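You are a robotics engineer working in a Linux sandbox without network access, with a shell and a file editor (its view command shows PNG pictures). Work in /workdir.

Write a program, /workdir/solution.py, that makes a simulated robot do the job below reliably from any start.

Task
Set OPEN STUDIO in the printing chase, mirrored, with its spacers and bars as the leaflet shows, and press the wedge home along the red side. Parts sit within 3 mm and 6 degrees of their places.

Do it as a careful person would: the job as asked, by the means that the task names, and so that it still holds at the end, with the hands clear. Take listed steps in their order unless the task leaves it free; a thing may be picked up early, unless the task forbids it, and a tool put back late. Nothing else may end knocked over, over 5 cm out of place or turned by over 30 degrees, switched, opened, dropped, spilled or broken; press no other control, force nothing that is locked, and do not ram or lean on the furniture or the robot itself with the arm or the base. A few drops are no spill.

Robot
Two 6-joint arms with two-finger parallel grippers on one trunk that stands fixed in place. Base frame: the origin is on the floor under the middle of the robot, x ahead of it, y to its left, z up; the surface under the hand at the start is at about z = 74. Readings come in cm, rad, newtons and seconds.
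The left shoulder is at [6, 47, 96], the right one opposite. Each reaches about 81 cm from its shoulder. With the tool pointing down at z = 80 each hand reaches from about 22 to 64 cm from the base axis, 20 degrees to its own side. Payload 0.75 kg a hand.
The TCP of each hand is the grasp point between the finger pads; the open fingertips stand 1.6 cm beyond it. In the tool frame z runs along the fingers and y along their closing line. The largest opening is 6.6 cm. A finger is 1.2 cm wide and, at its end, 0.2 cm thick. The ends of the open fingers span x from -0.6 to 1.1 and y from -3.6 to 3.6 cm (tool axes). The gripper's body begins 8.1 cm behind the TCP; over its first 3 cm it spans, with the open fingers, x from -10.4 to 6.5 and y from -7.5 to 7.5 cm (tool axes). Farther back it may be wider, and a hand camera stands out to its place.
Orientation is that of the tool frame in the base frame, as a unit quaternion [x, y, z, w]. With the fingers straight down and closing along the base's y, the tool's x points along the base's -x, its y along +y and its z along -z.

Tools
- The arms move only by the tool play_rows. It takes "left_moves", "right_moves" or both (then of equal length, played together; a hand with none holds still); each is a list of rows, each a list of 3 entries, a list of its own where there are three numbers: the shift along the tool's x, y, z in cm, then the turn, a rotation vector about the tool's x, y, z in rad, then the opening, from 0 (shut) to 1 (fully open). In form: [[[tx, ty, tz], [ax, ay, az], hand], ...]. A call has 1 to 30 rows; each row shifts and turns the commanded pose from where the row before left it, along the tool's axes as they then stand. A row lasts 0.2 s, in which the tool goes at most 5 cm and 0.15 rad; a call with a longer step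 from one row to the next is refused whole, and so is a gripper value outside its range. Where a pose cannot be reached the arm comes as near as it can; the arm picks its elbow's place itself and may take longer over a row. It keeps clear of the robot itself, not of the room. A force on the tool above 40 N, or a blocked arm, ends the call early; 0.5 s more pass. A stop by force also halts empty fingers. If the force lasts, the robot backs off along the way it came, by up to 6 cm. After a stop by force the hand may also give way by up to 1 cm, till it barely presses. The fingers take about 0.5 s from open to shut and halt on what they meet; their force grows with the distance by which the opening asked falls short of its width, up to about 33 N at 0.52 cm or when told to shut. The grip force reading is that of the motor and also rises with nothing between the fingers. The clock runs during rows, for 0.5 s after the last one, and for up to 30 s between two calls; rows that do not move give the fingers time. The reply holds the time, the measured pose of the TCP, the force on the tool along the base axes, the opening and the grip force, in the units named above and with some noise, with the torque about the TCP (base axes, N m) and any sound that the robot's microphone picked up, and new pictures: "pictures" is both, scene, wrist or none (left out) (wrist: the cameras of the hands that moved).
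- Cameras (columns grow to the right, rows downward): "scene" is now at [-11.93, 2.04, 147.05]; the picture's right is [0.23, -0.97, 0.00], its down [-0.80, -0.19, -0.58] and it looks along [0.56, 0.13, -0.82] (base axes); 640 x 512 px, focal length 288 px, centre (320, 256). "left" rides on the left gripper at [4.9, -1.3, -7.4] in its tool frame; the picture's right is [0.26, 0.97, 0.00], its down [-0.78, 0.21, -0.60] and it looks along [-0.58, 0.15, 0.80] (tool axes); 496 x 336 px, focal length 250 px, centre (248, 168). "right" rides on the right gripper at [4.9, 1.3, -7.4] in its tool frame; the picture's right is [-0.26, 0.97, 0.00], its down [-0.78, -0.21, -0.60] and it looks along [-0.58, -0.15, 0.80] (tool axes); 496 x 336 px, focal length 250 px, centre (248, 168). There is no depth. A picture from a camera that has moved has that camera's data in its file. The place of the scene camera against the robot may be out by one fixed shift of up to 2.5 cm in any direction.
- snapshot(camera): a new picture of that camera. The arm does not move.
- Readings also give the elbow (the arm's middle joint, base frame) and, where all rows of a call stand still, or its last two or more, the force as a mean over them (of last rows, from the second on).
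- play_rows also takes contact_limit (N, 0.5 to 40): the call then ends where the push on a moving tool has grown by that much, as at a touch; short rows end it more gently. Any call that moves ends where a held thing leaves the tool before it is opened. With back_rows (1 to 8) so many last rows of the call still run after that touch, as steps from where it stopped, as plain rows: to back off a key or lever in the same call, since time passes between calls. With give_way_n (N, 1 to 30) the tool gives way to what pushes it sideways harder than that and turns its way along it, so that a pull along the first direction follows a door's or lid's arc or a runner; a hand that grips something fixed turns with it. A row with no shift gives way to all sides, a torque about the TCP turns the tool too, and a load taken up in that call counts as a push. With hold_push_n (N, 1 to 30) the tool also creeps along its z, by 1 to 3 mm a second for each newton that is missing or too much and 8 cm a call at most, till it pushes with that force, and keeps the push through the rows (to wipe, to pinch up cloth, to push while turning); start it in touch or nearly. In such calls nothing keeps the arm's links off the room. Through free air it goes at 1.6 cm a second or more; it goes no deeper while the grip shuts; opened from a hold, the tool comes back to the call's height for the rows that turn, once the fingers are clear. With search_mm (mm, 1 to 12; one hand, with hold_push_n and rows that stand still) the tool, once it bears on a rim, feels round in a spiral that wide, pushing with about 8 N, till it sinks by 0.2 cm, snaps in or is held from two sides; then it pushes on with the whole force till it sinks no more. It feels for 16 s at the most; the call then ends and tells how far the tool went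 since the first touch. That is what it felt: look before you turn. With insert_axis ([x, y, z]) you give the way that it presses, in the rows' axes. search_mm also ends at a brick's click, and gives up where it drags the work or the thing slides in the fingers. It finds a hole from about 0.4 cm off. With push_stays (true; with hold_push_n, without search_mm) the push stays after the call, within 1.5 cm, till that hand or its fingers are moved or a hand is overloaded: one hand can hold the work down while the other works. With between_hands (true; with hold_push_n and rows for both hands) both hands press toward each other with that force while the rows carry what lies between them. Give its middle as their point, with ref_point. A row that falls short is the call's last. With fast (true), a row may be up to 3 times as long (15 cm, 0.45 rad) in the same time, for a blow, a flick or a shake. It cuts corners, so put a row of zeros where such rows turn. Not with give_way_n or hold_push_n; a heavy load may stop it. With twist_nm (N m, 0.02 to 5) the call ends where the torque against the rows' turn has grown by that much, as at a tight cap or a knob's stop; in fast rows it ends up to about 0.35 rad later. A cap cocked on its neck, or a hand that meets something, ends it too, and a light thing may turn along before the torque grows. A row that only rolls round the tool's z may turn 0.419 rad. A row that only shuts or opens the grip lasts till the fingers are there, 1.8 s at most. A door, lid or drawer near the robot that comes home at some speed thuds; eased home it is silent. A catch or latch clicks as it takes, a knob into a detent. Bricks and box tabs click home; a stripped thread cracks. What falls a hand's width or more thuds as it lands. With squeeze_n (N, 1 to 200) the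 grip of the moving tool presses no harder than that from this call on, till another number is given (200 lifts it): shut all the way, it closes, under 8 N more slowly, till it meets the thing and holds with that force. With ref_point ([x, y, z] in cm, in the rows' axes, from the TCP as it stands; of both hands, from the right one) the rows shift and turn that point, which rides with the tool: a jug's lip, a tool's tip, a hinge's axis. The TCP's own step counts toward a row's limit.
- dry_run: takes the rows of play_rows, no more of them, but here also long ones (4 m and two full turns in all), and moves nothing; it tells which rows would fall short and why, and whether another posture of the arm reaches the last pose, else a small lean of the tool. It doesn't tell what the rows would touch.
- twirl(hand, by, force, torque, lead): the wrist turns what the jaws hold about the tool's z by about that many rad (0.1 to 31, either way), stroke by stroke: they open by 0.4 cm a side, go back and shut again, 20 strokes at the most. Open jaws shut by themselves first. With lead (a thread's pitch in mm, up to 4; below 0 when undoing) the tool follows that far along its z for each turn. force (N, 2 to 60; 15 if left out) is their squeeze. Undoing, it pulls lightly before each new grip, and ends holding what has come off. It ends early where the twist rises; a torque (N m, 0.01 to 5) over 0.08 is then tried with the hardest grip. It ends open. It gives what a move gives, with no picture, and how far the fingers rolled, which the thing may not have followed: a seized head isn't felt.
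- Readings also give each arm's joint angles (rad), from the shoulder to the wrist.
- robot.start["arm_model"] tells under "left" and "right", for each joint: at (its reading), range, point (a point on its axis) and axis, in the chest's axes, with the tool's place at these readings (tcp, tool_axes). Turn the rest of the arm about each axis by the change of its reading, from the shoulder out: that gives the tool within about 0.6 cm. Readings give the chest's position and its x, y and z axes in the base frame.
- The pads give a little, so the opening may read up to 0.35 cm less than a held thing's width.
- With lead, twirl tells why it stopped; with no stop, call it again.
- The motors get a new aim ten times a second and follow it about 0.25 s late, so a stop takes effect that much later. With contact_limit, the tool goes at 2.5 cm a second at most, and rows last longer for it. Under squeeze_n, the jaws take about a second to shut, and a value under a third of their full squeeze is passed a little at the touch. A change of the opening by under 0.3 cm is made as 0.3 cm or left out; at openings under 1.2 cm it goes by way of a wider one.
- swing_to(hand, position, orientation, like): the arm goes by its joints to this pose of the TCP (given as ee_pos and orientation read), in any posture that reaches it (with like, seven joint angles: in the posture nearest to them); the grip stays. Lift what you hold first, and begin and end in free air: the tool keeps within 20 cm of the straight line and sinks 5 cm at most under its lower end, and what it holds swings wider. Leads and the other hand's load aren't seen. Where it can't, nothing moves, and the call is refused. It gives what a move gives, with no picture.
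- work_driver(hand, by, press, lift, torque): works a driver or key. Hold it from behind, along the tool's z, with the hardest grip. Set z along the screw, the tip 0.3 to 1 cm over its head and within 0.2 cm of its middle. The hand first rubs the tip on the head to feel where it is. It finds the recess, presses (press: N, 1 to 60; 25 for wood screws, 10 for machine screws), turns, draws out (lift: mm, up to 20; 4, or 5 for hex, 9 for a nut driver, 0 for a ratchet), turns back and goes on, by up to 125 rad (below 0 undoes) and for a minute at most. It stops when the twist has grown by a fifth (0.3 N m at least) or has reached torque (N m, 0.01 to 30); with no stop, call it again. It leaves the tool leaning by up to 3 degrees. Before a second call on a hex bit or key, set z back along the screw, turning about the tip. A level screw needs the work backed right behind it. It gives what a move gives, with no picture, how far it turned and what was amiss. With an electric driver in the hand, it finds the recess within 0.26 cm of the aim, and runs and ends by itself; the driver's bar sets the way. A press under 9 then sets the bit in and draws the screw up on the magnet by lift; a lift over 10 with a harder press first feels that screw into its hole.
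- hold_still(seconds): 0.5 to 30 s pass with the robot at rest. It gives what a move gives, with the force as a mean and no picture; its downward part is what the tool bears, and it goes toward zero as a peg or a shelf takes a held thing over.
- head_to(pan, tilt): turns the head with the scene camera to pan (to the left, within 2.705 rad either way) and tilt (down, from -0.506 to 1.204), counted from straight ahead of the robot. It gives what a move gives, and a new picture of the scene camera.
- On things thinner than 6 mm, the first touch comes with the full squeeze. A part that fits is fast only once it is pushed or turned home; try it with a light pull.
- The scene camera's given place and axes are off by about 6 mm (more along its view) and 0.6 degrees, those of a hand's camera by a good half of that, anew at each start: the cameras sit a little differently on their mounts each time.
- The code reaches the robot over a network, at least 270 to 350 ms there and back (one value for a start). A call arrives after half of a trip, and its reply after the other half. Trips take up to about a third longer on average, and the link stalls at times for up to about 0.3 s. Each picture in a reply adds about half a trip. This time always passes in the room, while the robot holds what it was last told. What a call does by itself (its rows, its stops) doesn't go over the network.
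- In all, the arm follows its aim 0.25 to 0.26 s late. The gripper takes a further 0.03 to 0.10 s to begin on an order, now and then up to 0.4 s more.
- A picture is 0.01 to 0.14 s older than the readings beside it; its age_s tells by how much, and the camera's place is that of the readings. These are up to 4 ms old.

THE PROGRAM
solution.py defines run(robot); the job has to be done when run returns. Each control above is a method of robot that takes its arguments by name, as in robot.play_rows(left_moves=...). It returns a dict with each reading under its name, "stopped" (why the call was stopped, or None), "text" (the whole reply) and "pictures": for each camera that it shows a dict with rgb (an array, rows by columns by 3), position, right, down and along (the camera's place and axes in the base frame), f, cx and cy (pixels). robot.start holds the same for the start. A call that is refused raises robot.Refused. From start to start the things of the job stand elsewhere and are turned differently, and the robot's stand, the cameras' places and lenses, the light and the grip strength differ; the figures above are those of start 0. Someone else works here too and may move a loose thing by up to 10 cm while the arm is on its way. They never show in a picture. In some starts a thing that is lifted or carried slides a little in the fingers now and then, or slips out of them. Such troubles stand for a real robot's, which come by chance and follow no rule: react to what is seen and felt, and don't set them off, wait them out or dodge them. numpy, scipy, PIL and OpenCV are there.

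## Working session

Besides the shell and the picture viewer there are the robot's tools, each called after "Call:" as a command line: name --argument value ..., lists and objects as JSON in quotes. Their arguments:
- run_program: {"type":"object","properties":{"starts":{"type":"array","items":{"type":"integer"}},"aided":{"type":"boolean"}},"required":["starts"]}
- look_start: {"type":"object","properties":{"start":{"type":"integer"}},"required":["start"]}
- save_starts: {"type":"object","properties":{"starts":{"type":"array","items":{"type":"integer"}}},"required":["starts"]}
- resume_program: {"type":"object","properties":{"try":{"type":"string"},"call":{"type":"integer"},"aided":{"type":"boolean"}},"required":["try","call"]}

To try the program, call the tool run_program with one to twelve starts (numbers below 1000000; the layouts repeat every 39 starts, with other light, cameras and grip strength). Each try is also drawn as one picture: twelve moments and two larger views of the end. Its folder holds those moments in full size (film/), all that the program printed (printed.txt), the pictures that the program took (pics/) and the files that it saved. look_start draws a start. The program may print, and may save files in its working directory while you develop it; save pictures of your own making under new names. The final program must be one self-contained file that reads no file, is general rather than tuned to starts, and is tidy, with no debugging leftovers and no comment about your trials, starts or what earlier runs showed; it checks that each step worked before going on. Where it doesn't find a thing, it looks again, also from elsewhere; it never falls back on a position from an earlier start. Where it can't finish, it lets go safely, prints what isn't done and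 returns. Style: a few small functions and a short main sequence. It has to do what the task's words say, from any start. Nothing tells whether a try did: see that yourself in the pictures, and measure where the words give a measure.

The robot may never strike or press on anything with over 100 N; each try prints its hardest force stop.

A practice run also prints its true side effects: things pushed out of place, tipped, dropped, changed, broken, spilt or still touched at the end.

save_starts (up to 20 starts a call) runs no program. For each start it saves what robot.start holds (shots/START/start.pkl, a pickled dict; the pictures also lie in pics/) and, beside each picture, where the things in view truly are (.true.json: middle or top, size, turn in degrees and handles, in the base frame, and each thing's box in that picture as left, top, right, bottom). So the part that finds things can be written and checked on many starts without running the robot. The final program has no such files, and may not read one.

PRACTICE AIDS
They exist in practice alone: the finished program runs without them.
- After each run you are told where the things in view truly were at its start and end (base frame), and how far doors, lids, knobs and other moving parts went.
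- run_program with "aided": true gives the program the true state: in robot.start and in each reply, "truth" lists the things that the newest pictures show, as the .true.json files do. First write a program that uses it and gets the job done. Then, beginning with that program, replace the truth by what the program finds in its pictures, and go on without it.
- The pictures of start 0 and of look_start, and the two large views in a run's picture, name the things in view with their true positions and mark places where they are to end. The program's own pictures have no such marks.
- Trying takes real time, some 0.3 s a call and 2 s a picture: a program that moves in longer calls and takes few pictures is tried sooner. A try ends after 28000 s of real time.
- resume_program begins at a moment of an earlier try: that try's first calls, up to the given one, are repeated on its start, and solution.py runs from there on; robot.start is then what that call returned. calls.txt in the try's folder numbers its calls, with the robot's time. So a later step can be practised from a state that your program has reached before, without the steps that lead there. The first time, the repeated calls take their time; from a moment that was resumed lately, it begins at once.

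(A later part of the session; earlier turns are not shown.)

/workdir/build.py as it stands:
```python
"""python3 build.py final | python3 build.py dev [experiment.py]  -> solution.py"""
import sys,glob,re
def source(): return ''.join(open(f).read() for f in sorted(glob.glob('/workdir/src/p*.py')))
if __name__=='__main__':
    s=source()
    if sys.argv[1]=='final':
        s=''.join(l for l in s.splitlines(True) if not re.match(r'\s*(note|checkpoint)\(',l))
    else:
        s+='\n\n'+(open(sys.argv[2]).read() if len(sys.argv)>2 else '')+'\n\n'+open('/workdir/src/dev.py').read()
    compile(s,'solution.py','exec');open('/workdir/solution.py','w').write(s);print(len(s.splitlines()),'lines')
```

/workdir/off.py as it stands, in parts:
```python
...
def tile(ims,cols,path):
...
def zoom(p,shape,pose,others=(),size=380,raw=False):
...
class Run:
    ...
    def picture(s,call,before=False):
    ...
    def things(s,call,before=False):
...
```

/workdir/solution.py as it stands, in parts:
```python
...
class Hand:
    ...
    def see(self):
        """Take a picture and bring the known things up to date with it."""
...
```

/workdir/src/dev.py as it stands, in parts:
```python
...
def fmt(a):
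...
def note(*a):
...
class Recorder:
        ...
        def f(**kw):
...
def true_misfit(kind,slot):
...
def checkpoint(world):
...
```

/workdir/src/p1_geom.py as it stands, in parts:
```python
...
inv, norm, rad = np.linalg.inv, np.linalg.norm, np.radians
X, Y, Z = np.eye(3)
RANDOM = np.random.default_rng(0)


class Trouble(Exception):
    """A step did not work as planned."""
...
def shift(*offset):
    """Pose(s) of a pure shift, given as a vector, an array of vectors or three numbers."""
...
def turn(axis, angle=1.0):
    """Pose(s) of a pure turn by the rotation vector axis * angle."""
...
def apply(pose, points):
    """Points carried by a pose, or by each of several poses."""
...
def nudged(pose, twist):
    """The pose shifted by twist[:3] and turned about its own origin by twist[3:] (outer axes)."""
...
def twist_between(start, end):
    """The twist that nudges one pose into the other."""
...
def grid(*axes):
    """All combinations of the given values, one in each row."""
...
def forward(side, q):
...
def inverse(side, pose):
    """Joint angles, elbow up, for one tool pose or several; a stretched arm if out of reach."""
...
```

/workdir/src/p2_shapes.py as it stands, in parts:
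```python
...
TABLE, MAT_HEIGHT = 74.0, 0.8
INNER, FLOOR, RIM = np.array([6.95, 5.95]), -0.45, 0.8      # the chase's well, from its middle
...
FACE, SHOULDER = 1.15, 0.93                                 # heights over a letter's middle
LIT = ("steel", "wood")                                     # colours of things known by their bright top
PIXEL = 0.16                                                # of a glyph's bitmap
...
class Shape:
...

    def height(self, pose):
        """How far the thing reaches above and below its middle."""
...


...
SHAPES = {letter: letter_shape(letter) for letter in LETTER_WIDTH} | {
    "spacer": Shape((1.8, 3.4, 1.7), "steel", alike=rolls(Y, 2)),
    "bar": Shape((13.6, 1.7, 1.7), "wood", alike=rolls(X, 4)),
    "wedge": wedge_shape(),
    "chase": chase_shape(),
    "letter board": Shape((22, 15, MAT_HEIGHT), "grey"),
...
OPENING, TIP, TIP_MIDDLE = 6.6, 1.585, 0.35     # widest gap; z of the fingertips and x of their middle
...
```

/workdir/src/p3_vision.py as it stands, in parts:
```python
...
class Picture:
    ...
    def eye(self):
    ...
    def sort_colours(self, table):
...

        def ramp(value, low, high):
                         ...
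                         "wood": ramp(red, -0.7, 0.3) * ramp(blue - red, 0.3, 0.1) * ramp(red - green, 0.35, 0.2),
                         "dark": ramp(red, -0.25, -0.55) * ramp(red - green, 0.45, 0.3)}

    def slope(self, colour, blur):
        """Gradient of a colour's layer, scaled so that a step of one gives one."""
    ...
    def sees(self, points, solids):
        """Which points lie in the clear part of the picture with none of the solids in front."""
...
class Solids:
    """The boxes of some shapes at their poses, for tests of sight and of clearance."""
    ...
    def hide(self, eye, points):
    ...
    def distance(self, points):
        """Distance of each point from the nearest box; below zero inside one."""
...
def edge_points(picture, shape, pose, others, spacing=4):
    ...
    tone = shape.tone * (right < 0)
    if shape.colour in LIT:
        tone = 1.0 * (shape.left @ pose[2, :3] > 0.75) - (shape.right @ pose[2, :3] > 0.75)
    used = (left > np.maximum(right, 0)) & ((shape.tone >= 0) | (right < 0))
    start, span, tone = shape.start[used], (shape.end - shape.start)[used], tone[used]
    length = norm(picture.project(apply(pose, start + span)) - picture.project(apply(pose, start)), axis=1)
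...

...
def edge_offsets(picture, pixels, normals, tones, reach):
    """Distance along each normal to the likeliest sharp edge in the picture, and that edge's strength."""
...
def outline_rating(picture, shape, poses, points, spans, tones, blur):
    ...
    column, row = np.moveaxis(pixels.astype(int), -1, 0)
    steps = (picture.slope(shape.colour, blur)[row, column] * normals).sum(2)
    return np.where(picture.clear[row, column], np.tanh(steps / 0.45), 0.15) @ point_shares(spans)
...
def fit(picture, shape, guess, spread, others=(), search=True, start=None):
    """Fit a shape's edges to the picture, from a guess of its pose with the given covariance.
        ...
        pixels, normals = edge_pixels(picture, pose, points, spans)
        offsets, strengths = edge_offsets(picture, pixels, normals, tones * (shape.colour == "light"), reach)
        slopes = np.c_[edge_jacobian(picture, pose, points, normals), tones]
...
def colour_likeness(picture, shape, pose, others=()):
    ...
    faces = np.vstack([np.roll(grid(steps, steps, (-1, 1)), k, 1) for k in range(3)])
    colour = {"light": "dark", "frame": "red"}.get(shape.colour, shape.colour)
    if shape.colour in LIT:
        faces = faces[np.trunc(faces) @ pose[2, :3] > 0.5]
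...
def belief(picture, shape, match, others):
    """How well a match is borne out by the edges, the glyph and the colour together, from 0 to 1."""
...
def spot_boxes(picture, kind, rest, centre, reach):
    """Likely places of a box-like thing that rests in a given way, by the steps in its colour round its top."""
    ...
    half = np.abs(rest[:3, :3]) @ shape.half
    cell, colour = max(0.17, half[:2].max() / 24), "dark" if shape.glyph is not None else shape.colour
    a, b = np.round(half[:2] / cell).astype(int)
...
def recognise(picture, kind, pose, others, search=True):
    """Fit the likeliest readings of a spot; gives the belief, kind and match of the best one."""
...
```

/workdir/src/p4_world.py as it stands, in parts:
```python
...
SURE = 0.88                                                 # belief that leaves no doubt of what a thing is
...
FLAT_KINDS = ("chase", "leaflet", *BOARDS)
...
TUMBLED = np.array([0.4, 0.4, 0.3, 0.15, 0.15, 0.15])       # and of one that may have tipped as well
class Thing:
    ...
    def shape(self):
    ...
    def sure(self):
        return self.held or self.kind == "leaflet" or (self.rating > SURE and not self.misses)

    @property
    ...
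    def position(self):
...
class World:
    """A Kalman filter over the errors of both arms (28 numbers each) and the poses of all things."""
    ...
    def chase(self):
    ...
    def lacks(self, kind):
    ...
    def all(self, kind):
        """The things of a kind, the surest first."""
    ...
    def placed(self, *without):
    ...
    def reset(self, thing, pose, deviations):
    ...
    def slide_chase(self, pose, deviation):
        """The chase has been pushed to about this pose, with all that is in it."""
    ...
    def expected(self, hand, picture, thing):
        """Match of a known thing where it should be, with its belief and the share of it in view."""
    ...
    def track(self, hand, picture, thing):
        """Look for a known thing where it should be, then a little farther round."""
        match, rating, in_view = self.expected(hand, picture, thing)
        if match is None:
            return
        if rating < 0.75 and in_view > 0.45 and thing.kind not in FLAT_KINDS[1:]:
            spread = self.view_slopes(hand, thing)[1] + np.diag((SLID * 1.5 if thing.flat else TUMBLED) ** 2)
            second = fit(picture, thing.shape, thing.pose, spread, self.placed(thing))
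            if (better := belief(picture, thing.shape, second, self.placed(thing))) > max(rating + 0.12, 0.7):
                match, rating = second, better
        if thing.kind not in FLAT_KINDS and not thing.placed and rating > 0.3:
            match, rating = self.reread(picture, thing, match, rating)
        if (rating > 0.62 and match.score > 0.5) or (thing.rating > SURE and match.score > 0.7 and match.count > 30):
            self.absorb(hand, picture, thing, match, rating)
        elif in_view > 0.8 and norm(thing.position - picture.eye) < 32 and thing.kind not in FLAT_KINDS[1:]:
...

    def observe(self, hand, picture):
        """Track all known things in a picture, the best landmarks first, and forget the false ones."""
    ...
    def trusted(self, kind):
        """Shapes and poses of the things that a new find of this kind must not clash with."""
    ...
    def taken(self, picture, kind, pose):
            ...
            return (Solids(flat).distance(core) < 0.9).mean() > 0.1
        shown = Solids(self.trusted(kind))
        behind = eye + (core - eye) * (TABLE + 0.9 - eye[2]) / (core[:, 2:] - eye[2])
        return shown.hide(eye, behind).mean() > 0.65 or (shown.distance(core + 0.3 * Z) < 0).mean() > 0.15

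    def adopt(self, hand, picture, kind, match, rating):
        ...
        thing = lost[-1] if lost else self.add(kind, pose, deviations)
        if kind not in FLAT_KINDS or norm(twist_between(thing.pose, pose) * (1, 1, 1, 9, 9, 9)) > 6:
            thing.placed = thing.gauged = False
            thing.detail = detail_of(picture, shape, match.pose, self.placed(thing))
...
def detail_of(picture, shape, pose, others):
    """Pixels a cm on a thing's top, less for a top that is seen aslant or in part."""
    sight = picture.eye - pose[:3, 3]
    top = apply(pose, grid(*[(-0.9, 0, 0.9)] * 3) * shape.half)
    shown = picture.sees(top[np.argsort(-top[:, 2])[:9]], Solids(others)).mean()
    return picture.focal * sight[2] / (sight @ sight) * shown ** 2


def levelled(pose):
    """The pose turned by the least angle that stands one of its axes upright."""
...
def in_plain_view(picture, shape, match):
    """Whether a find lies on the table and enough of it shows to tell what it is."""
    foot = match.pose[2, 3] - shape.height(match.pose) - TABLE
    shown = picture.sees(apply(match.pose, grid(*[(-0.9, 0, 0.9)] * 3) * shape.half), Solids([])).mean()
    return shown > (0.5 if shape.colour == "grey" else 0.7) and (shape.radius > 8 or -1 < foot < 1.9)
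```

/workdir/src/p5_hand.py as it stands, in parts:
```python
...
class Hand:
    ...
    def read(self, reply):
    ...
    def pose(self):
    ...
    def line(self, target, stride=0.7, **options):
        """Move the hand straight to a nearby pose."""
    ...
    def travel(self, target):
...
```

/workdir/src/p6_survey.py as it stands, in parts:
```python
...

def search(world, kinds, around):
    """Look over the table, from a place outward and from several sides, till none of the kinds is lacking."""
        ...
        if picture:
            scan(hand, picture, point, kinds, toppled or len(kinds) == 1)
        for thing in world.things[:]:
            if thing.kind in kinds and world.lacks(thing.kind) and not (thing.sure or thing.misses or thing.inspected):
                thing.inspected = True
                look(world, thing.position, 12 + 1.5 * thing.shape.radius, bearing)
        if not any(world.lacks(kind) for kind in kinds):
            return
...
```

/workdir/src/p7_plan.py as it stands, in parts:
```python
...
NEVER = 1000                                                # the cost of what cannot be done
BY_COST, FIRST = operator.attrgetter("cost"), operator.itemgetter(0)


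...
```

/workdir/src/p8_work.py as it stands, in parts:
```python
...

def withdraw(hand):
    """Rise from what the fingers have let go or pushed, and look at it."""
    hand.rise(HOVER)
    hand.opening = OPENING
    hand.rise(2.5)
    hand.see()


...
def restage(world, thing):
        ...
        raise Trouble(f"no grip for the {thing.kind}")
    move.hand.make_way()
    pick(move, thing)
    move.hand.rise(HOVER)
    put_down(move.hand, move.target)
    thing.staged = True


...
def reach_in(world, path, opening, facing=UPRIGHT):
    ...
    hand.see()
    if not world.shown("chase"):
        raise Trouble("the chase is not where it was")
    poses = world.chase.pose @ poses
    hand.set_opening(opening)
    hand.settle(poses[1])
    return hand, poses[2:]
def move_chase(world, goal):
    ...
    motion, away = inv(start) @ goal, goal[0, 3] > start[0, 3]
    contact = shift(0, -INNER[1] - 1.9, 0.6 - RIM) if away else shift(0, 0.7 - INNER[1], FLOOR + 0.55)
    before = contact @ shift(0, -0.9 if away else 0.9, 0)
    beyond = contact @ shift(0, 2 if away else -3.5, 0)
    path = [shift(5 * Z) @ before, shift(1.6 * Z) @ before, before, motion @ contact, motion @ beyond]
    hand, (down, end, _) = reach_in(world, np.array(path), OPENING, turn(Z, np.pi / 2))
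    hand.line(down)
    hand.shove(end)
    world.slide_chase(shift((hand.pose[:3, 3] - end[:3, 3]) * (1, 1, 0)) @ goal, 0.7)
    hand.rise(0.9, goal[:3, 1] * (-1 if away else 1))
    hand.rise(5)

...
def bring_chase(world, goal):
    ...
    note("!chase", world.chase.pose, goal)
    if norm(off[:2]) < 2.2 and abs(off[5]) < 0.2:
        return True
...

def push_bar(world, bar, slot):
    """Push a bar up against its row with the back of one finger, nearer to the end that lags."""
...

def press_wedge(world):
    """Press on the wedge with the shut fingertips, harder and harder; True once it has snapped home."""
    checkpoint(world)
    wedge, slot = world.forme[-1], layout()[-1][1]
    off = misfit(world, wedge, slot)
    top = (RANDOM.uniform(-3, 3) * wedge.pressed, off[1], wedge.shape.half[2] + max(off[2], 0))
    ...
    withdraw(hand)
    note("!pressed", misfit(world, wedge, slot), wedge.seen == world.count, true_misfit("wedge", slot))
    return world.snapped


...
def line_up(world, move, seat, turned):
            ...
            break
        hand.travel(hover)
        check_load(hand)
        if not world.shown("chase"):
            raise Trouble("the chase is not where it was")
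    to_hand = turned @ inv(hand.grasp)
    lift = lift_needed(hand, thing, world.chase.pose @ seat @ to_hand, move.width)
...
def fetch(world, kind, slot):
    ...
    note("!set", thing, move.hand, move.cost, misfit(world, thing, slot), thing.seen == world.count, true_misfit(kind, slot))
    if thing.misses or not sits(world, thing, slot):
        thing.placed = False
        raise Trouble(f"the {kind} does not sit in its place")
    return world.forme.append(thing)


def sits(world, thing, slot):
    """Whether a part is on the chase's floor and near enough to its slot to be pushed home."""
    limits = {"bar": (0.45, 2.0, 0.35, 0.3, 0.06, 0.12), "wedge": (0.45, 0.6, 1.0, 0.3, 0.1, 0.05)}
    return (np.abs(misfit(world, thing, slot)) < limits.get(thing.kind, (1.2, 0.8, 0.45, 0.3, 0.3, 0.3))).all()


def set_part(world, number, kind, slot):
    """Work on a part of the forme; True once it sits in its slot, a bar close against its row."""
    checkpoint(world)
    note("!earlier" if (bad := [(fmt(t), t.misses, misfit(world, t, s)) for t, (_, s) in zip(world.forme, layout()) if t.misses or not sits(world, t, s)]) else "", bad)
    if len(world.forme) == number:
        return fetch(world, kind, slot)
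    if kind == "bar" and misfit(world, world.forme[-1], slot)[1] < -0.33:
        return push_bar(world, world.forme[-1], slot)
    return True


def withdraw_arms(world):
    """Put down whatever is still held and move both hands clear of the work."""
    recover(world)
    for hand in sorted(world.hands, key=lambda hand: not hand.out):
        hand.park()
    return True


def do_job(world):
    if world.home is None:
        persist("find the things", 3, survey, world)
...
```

```bash
cd /workdir && python3 - <<'E'
def sub(p,*pairs):
    s=open(p).read()
    for a,b in pairs:
        assert s.count(a)==1,(p,a,s.count(a))
        s=s.replace(a,b)
    open(p,'w').write(s)
open('ed.py','w').write('''def sub(p,*pairs):
    p='/workdir/src/'+[f for f in __import__('os').listdir('/workdir/src') if f.startswith(p)][0];s=open(p).read()
    for a,b in pairs:
        assert s.count(a)==1,(p,a,s.count(a))
        s=s.replace(a,b)
    open(p,'w').write(s)
''')
from ed import sub
sub('p2',('LIT = ("steel", "wood")                                     #','LIT = ("steel", "wood", "brown")                            #'),
('''    def height(self, pose):''','''    def colour_at(self, pose):
        """A letter that has fallen over shows its brown body instead of its face."""
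        return "brown" if self.glyph is not None and pose[2, 2] < 0.7 else self.colour

    def height(self, pose):'''))
sub('p3',('''                         "dark": ramp''','''                         "brown": ramp(red - green, 0.07, 0.15) * ramp(red - green, 0.45, 0.3) * ramp(red, -0.9, -0.5),
                         "dark": ramp'''),
('''    if shape.colour in LIT:
        tone = 1.0 * (shape.left @ pose[2, :3] > 0.75) - (shape.right @ pose[2, :3] > 0.75)
    used = (left > np.maximum(right, 0)) & ((shape.tone >= 0) | (right < 0))
''','''    if shape.colour_at(pose) in LIT:
        tone = 1.0 * (shape.left @ pose[2, :3] > 0.7) - (shape.right @ pose[2, :3] > 0.7)
    used = (left > np.maximum(right, 0)) & ((shape.tone >= 0) | (right < 0) | (tone != 0))
'''),
("picture.slope(shape.colour, blur)","picture.slope(shape.colour_at(poses[0]), blur)"),
('''edge_offsets(picture, pixels, normals, tones * (shape.colour == "light"), reach)''','''edge_offsets(picture, pixels, normals, tones * (shape.colour_at(pose) == "light"), reach)'''),
('''    colour = {"light": "dark", "frame": "red"}.get(shape.colour, shape.colour)
    if shape.colour in LIT:''','''    colour = {"light": "dark", "frame": "red"}.get(shape.colour_at(pose), shape.colour_at(pose))
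    if colour in LIT:'''),
('''"dark" if shape.glyph is not None else shape.colour''','''shape.colour_at(rest)'''))
sub('p4',('''        return self.held or self.kind == "leaflet" or (self.rating > SURE and not self.misses)
''','''        confirmed = self.sightings > 1 or self.shape.colour_at(self.pose) != "brown"
        return self.held or self.kind == "leaflet" or (self.rating > SURE and confirmed and not self.misses)
'''),
('''(shape.radius > 8 or -1 < foot < 1.9)''','''(shape.radius > 8 or (-1 < foot < 1.9 and level))'''),
('''    shown = picture.sees(apply(match.pose, grid(*[(-0.9, 0, 0.9)] * 3) * shape.half), Solids([])).mean()
    return shown >''','''    level = np.abs(match.pose[2, :3]).max() > (0.93 if shape.colour_at(match.pose) == "brown" else 0.75)
    shown = picture.sees(apply(match.pose, grid(*[(-0.9, 0, 0.9)] * 3) * shape.half), Solids([])).mean()
    return shown >'''))
E
cat > an39.py <<'E'
from off import *
R=Run('021_start22');ims=[];P=np.array([61.9,32.6,74.6])
for c in (7,11,13,15,17,19,25,27,39,41,43,54,60):
    p=R.picture(c);o=[(SHAPES[k],Q) for k,s,Q,_,_ in R.things(c) if k!='I'];out=[];t=time.time()
    for n,rest in enumerate(TOPPLED):
        for v,k,q in spot_boxes(p,'I',rest,P+(-3,2,0) if c<60 else (38,25,74),18):
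            r=recognise(p,k,q,o)
            if r[0]>.68 and in_plain_view(p,SHAPES['I'],r[2]): out.append((r[0],f'{n}:{v:.2f} {r[0]:.2f}{fmt(r[2])}',r[2].pose))
    out.sort(key=lambda x:-x[0]);print(c,f'{time.time()-t:.1f}s',[x[1] for x in out[:3]])
    if out: ims.append(zoom(p,SHAPES['I'],out[0][2],o,240))
tile(ims,6,'v/a.png')
E
python3 an39.py
```

```text
7 0.6s ['0:0.89 1.00[s1.00 n20 (61.45,31.81,74.82 y80.9 t87.3)]', '1:0.89 1.00[s1.00 n20 (61.34,31.80,74.96 y-101.8 t87.5)]', '4:0.84 0.90[s0.79 n18 (60.28,31.66,75.77 y16.1 t162.9)]']
11 0.8s ['1:0.89 0.99[s0.98 n26 (61.38,31.77,74.93 y106.1 t90.0)]', '0:0.89 0.98[s0.96 n24 (61.67,31.79,74.66 y69.7 t87.8)]', '4:0.85 0.89[s0.79 n23 (60.52,31.58,75.51 y16.4 t161.1)]']
13 0.8s ['1:0.90 0.99[s0.98 n28 (61.60,31.87,74.53 y-106.9 t88.1)]', '0:0.90 0.99[s0.98 n28 (61.64,31.88,74.48 y72.2 t88.1)]', '2:0.82 0.77[s0.58 n24 (58.61,31.19,77.62 y-165.4 t93.2)]']
15 0.5s ['0:0.65 0.97[s0.94 n40 (61.36,31.78,74.61 y162.7 t92.0)]', '1:0.65 0.89[s0.78 n55 (61.19,31.70,75.35 y14.9 t107.9)]', '3:0.72 0.71[s0.67 n35 (61.37,31.02,76.15 y-160.4 t92.3)]']
17 0.6s ['0:0.90 0.98[s0.95 n35 (61.24,31.80,74.93 y60.8 t87.3)]', '1:0.90 0.98[s0.95 n36 (61.21,31.78,74.99 y-123.3 t87.2)]', '4:0.86 0.83[s0.78 n27 (60.98,31.72,74.42 y-160.1 t167.7)]']
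19 0.8s ['0:0.89 0.99[s0.97 n25 (61.32,31.83,74.62 y-92.6 t91.3)]', '1:0.89 0.99[s0.97 n25 (61.04,31.80,74.86 y83.1 t91.9)]', '2:0.82 0.83[s0.67 n19 (57.62,30.93,77.52 y18.7 t87.6)]']
25 0.7s ['1:0.90 0.99[s0.99 n30 (61.16,31.85,74.34 y-103.2 t93.1)]', '0:0.90 0.95[s0.89 n46 (61.18,31.82,75.08 y45.6 t97.1)]', '3:0.49 0.79[s0.58 n23 (48.52,36.76,76.77 y134.1 t86.7)]']
27 0.7s ['1:0.89 0.99[s0.99 n39 (61.29,31.85,74.70 y177.5 t87.0)]', '0:0.89 0.99[s0.98 n39 (61.33,31.82,74.63 y-5.4 t87.3)]', '4:0.87 0.71[s0.55 n39 (60.30,32.23,75.41 y19.7 t168.1)]']
39 0.7s ['0:0.83 0.92[s0.89 n38 (61.01,32.31,75.77 y98.4 t91.7)]', '1:0.83 0.90[s0.80 n39 (61.13,32.22,75.49 y-97.4 t87.2)]', '2:0.58 0.72[s0.44 n29 (62.13,57.04,75.72 y-170.2 t93.8)]']
41 0.8s ['0:0.69 0.99[s0.99 n20 (61.56,32.19,74.31 y37.3 t88.7)]', '1:0.69 0.99[s0.98 n19 (61.43,31.95,74.51 y-147.9 t88.6)]', '4:0.56 0.90[s0.81 n12 (55.14,15.14,74.77 y-88.8 t173.0)]']
43 0.8s ['0:0.90 1.00[s1.00 n23 (61.79,32.32,74.25 y42.0 t88.4)]', '1:0.90 1.00[s1.00 n23 (61.70,32.21,74.33 y-130.0 t88.5)]', '0:0.68 0.91[s0.84 n12 (47.67,22.48,75.14 y-31.3 t93.1)]']
54 0.7s ['1:0.83 0.98[s0.95 n30 (61.12,31.72,74.57 y40.0 t87.4)]', '0:0.83 0.97[s0.94 n38 (61.39,31.76,74.48 y-20.7 t88.6)]', '4:0.87 0.74[s0.59 n35 (60.84,32.68,75.52 y-158.5 t161.3)]']
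60 0.6s ['2:0.43 0.81[s0.62 n25 (35.78,21.40,75.99 y86.2 t92.5)]', '3:0.43 0.80[s0.61 n24 (35.67,21.43,76.01 y-97.9 t96.7)]', '2:0.29 0.78[s0.65 n19 (43.76,16.25,76.12 y14.8 t96.8)]']
```

View /workdir/v/a.png

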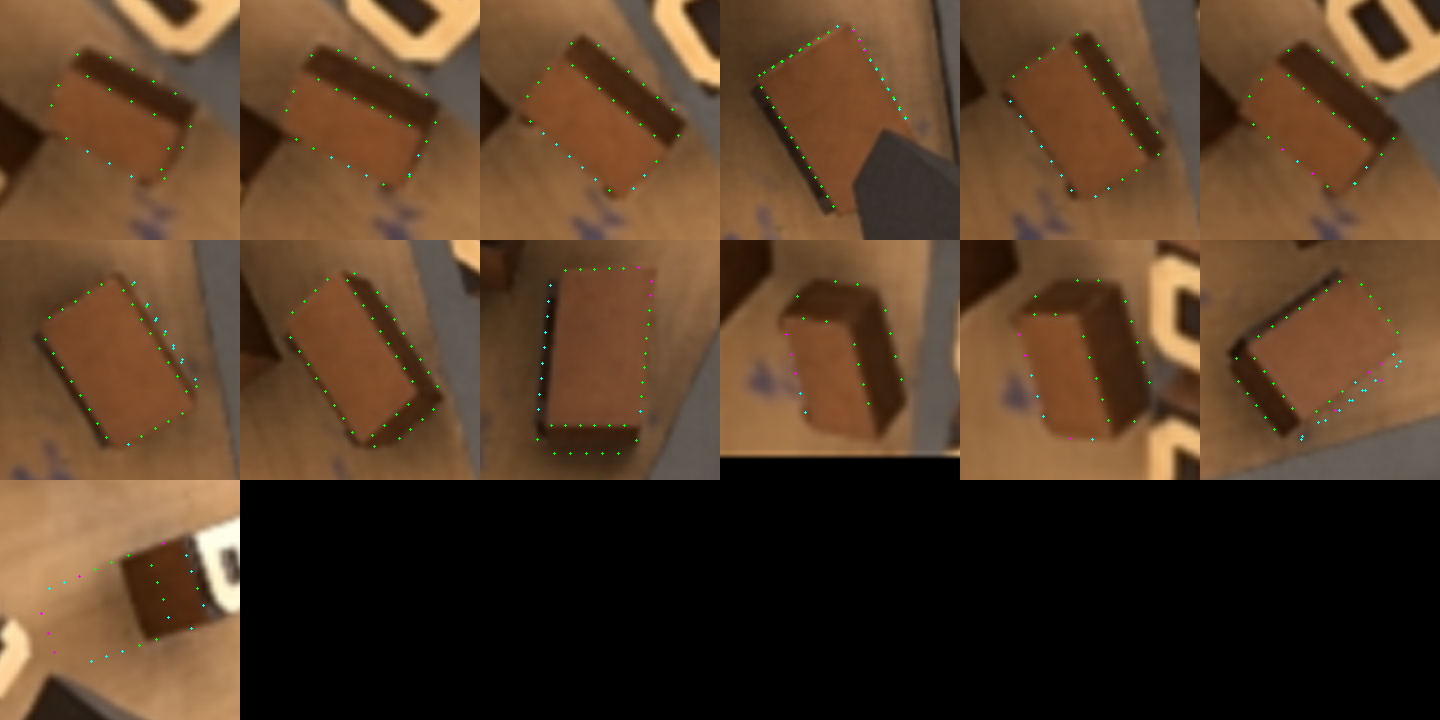

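```bash
cd /workdir && python3 - <<'E'
from ed import sub
sub('p4',('''        confirmed = self.sightings > 1 or self.shape.colour_at(self.pose) != "brown"
        return self.held or self.kind == "leaflet" or (self.rating > SURE and confirmed and not self.misses)
''','''        confirmed = self.rating > SURE and not self.misses and (self.inspected or not self.fallen)
        return self.held or self.kind == "leaflet" or confirmed

    @property
    def fallen(self):
        return self.shape.colour_at(self.pose) == "brown"
'''),
("thing.placed = thing.gauged = False","thing.placed = thing.gauged = thing.inspected = thing.staged = False"),
('''    """Pixels a cm on a thing's top, less for a top that is seen aslant or in part."""
    sight = picture.eye - pose[:3, 3]
''','''    """Pixels a cm on a thing's top, or on a letter's face or foot; less if that is seen aslant or in part."""
    sight, up = picture.eye - pose[:3, 3], Z if shape.glyph is None else pose[:3, 2]
'''),
("picture.focal * sight[2] / (sight @ sight)","picture.focal * abs(sight @ up) / (sight @ sight)"),
('''        if (rating > 0.62 and match.score > 0.5) or (thing.rating > SURE and match.score > 0.7 and match.count > 30):
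''','''        known = thing.rating > SURE and match.count > 30 and match.score > (0.62 if thing.kind == "chase" else 0.7)
        if known or (rating > 0.62 and match.score > 0.5):
'''),
('''            second = fit(picture, thing.shape, thing.pose, spread, self.placed(thing))
            if (better := belief(picture, thing.shape, second, self.placed(thing))) > max(rating + 0.12, 0.7):
                match, rating = second, better
''','''            second = fit(picture, thing.shape, thing.pose, spread, others)
            better = belief(picture, thing.shape, second, others)
            if better > max(rating + 0.12, 0.7) and not (thing.placed and sticks_in(thing.shape, second.pose, others)):
                match, rating = second, better
'''),
('''        match, rating, in_view = self.expected(hand, picture, thing)
        if match is None:
            return
''','''        (match, rating, in_view), others = self.expected(hand, picture, thing), self.placed(thing)
        if match is None:
            return
'''),
('''        shown = Solids(self.trusted(kind))
        behind = eye + (core - eye) * (TABLE + 0.9 - eye[2]) / (core[:, 2:] - eye[2])
        return shown.hide(eye, behind).mean() > 0.65 or (shown.distance(core + 0.3 * Z) < 0).mean() > 0.15
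''','''        behind, others = eye + (core - eye) * (TABLE + 0.9 - eye[2]) / (core[:, 2:] - eye[2]), self.trusted(kind)
        return Solids(others).hide(eye, behind).mean() > 0.65 or sticks_in(SHAPES[kind], pose, others)
'''),
('''def levelled(pose):''','''def sticks_in(shape, pose, others):
    core = apply(pose, grid(*[(-0.6, 0, 0.6)] * 3) * shape.half)
    return (Solids(others).distance(core + 0.3 * Z) < 0).mean() > 0.15


def levelled(pose):'''),
('''    def observe(self, hand, picture):''','''    def examine(self, thing, first, second):
        """Tell from pictures from two sides whether a part in the chase lies flat or is perched on an edge."""
        shape, level, others = thing.shape, levelled(thing.pose), self.placed(thing)
        level[2, 3] = self.chase.position[2] + FLOOR + shape.height(level)

        def weigh(pose, lift, tilt):
            spread, scores = np.diag([0.25, 0.25, lift, tilt, tilt, 0.1 / shape.radius]) ** 2, []
            for picture in (first, second, first):
                match = fit(picture, shape, pose, spread, others, search=len(scores) < 2)
                pose, scores = match.pose, scores + [match.score]
                spread = inv(inv(spread) + match.weight) + np.diag(np.repeat([0.05, 0.005], 3)) ** 2
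            return np.mean(scores[1:]), pose
        sides = [(level[:3, axis] * sign, 2 * shape.half[axis]) for axis in (0, 1) for sign in (1, -1)]
        perches = [nudged(level, np.r_[rise / 2 * Z, np.cross(way, Z) * min(rise / length, 0.6)])
                   for way, length in sides for rise in (0.7, 1.3)]
        flat, _ = weigh(level, 0.06, 0.01)
        perched, pose = max((weigh(pose, 0.1, 0.1 / shape.radius) for pose in perches), key=FIRST)
        note("!examine", thing, flat, perched, twist_between(level, pose))
        if perched > flat + 0.1:
            self.reset(thing, pose, TUMBLED * 0.5)
        thing.misses = int(max(flat, perched) < 0.62)

    def observe(self, hand, picture):'''),
('''        if kind not in FLAT_KINDS or norm(twist_between(thing.pose, pose) * (1, 1, 1, 9, 9, 9)) > 6:
''','''        if kind == "chase" and self.forme:
            self.slide_chase(pose, 1.5)
        elif kind not in FLAT_KINDS or norm(twist_between(thing.pose, pose) * (1, 1, 1, 9, 9, 9)) > 6:
'''))
sub('p7',('BY_COST, FIRST = operator.attrgetter("cost"), operator.itemgetter(0)\n',''))
sub('p1',('RANDOM = np.random.default_rng(0)\n','RANDOM = np.random.default_rng(0)\nBY_COST, FIRST = operator.attrgetter("cost"), operator.itemgetter(0)\n'))
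sub('p6',('''def search(world''','''def inspect(world, thing, bearing):
    """Look closely at a doubtful find; at a fallen letter from the side that shows its face or its foot."""
    thing.inspected, side = True, thing.pose[:3, 2] * (1, 1, 0)
    look(world, thing.position, 12 + 1.5 * thing.shape.radius, Z - side * np.sign(side[0]) if thing.fallen else bearing)


def search(world'''),
("toppled or len(kinds) == 1)","toppled or sum(world.lacks(kind) for kind in kinds) == 1)"),
('''                thing.inspected = True
                look(world, thing.position, 12 + 1.5 * thing.shape.radius, bearing)
''','''                inspect(world, thing, bearing)
'''))
sub('p8',('''    hand.rise(2.5)
    hand.see()
''','''    hand.rise(2.5)
    return hand.see()
'''),
('''    if not world.shown("chase"):
        raise Trouble("the chase is not where it was")
    poses = world.chase.pose @ poses
''','''    if not world.shown("chase"):
        see_chase(world)
        raise Trouble("the chase was not where it had been")
    poses = world.chase.pose @ poses
'''),
('''shift(0, 0.7 - INNER[1], FLOOR + 0.55)
    before = contact @ shift(0, -0.9 if away else 0.9, 0)
''','''shift(0, 0.5 - INNER[1], FLOOR - 0.1)
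    before = contact @ (shift(0, -0.9, 0) if away else shift(0, 1.1, 0.5))
'''),
('''    path = [shift(5 * Z) @ before, shift(1.6 * Z) @ before, before, motion @ contact, motion @ beyond]
    hand, (down, end, _) = reach_in(world, np.array(path), OPENING, turn(Z, np.pi / 2))
    hand.line(down)
''','''    path = [shift(5 * Z) @ before, shift(1.6 * Z) @ before, before, contact, motion @ contact, motion @ beyond]
    hand, (down, touch, end, _) = reach_in(world, np.array(path), OPENING, turn(Z, np.pi / 2))
    hand.line(down)
    hand.line(touch, learn=False)
'''),
("    hand.rise(0.9, goal[:3, 1] * (-1 if away else 1))\n","    hand.rise(0.9, goal[:3, 1] * (-1 if away else 1) + 0.5 * Z)\n"),
("    if norm(off[:2]) < 2.2 and abs(off[5]) < 0.2:","    if abs(off[0]) < 2:"),
('''        hand.travel(hover)
        check_load(hand)
        if not world.shown("chase"):
            raise Trouble("the chase is not where it was")
''','''        hand.make_way()
        hand.travel(hover)
        check_load(hand)
        if not (attempt or world.shown("chase")):
            see_chase(world)
'''),
('''    withdraw(hand)
    if thing.seen < world.count:
        world.reset(thing, thing.pose, TUMBLED * 1.5)
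        look(world, thing.position, 11 + thing.shape.radius)
        thing.misses = int(thing.seen < world.count)
''','''    check_part(hand, thing)
'''),
('''def push_bar(world''','''def sits(world, thing, slot):
    """Whether a part is on the chase's floor and near enough to its slot to be pushed home."""
    limits = {"bar": (0.45, 2.0, 0.3, 0.3, 0.04, 0.12), "wedge": (0.45, 0.6, 0.9, 0.3, 0.05, 0.05)}
    near = np.abs(misfit(world, thing, slot)) < limits.get(thing.kind, (1.2, 0.8, 0.35, 0.2, 0.25, 0.3))
    return near.all() and thing.misses < 2


def check_part(hand, thing):
    """Rise from a part in the chase, and see from there and from the red side how it lies."""
    first = withdraw(hand)
    _, second = look(hand.world, thing.position, 11 + 1.3 * thing.shape.radius, (-0.8, 0, 1), [hand, hand.other])
    hand.world.examine(thing, first, second or first)


def push_bar(world'''),
("        thing.misses = int(max","        thing.misses = int(max") if 0 else ('''    withdraw(hand)
    note("!pressed"''','''    check_part(hand, wedge)
    note("!pressed"'''),
('''    """Press on the wedge with the shut fingertips, harder and harder; True once it has snapped home."""
    checkpoint(world)
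    wedge, slot = world.forme[-1], layout()[-1][1]
''','''    """Press on the wedge with the shut fingertips, harder and harder, till it snaps home."""
'''),
("def press_wedge(world):","def press_wedge(world, wedge, slot):"),
('''true_misfit("wedge", slot))
    return world.snapped
''','''true_misfit("wedge", slot))
'''))
p='src/p8_work.py';s=open(p).read()
a=s.index('    if thing.misses or not sits(world, thing, slot):');b=s.index("def withdraw_arms")
s=s[:a]+'''    return world.forme.append(thing)


def check_row(world):
    """Count a part that does not sit in the row being set as loose again, and those after it too."""
    first = max([number + 1 for number, thing in enumerate(world.forme[:-1]) if thing.kind == "bar"], default=0)
    for number, (thing, (_, slot)) in enumerate(zip(world.forme, layout())):
        note("!earlier" if not sits(world, thing, slot) else "", thing, thing.misses, misfit(world, thing, slot))
        if number >= first and not sits(world, thing, slot):
            for later in world.forme[number:]:
                later.placed = False
            del world.forme[number:]
            return


def set_part(world, number):
    """Work on a part of the forme; True once it sits in its slot, a bar against its row, the wedge home."""
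    checkpoint(world)
    check_row(world)
    if len(world.forme) <= number:
        return fetch(world, *layout()[len(world.forme)])
    thing, (kind, slot) = world.forme[number], layout()[number]
    if kind == "bar" and misfit(world, thing, slot)[1] < -0.33:
        return push_bar(world, thing, slot)
    if kind == "wedge" and not world.snapped:
        return press_wedge(world, thing, slot)
    return True


'''+s[b:]
a=s.index("def do_job")
s=s[:a]+'''def fill_chase(world):
    if world.home is None:
        persist("find the things", 3, survey, world)
        persist("draw the chase nearer", 12, bring_chase, world, work_place(world))
    for number, (kind, _) in list(enumerate(layout()))[max(len(world.forme) - 1, 0):]:
        persist(f"set the {kind}, part {number + 1} of {len(layout())}", 24, set_part, world, number)


def return_chase(world):
    if world.home is not None:
        persist("push the chase back", 8, bring_chase, world, world.home)


def clear_hands(world):
    persist("move the hands clear", 3, withdraw_arms, world)


def run(robot, world=None):
    world = world or World(robot)
    for work in (fill_chase, return_chase, clear_hands):
        try:
            work(world)
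        except (Trouble, robot.Refused) as trouble:
            print(f"Not done: {trouble}.")
'''
open(p,'w').write(s)
sub('p4',("thing.misses = int(max(flat, perched) < 0.62)","thing.misses = 2 * (max(flat, perched) < 0.62)"))
E
cat > e_old.py <<'E'
def upgrade(w):
    for h in w.hands:
        del h.__dict__['lag'];h.bias=BIAS
        q0=np.array([.9,.28,1.23,0,1.65,.9]);D=forward(h.side,q0+h.lag(q0,0))@inv(forward(h.side,q0));h.command=inverse(h.side,D@forward(h.side,h.command))
def go_on(robot,w):
    upgrade(w);h=w.hands[0];t=w.forme[-1]
    check_part(h,t)
    persist('x',8,set_part,w,5)
    persist('x',8,set_part,w,6)
E
python3 resume.py 021_start16 298 e_old.py; python3 an31.py "[0,6,9]" 2>&1 | tail -3
```

```text
2186 lines
    raise self._value
TypeError: press_wedge() missing 2 required positional arguments: 'wedge' and 'slot'
```

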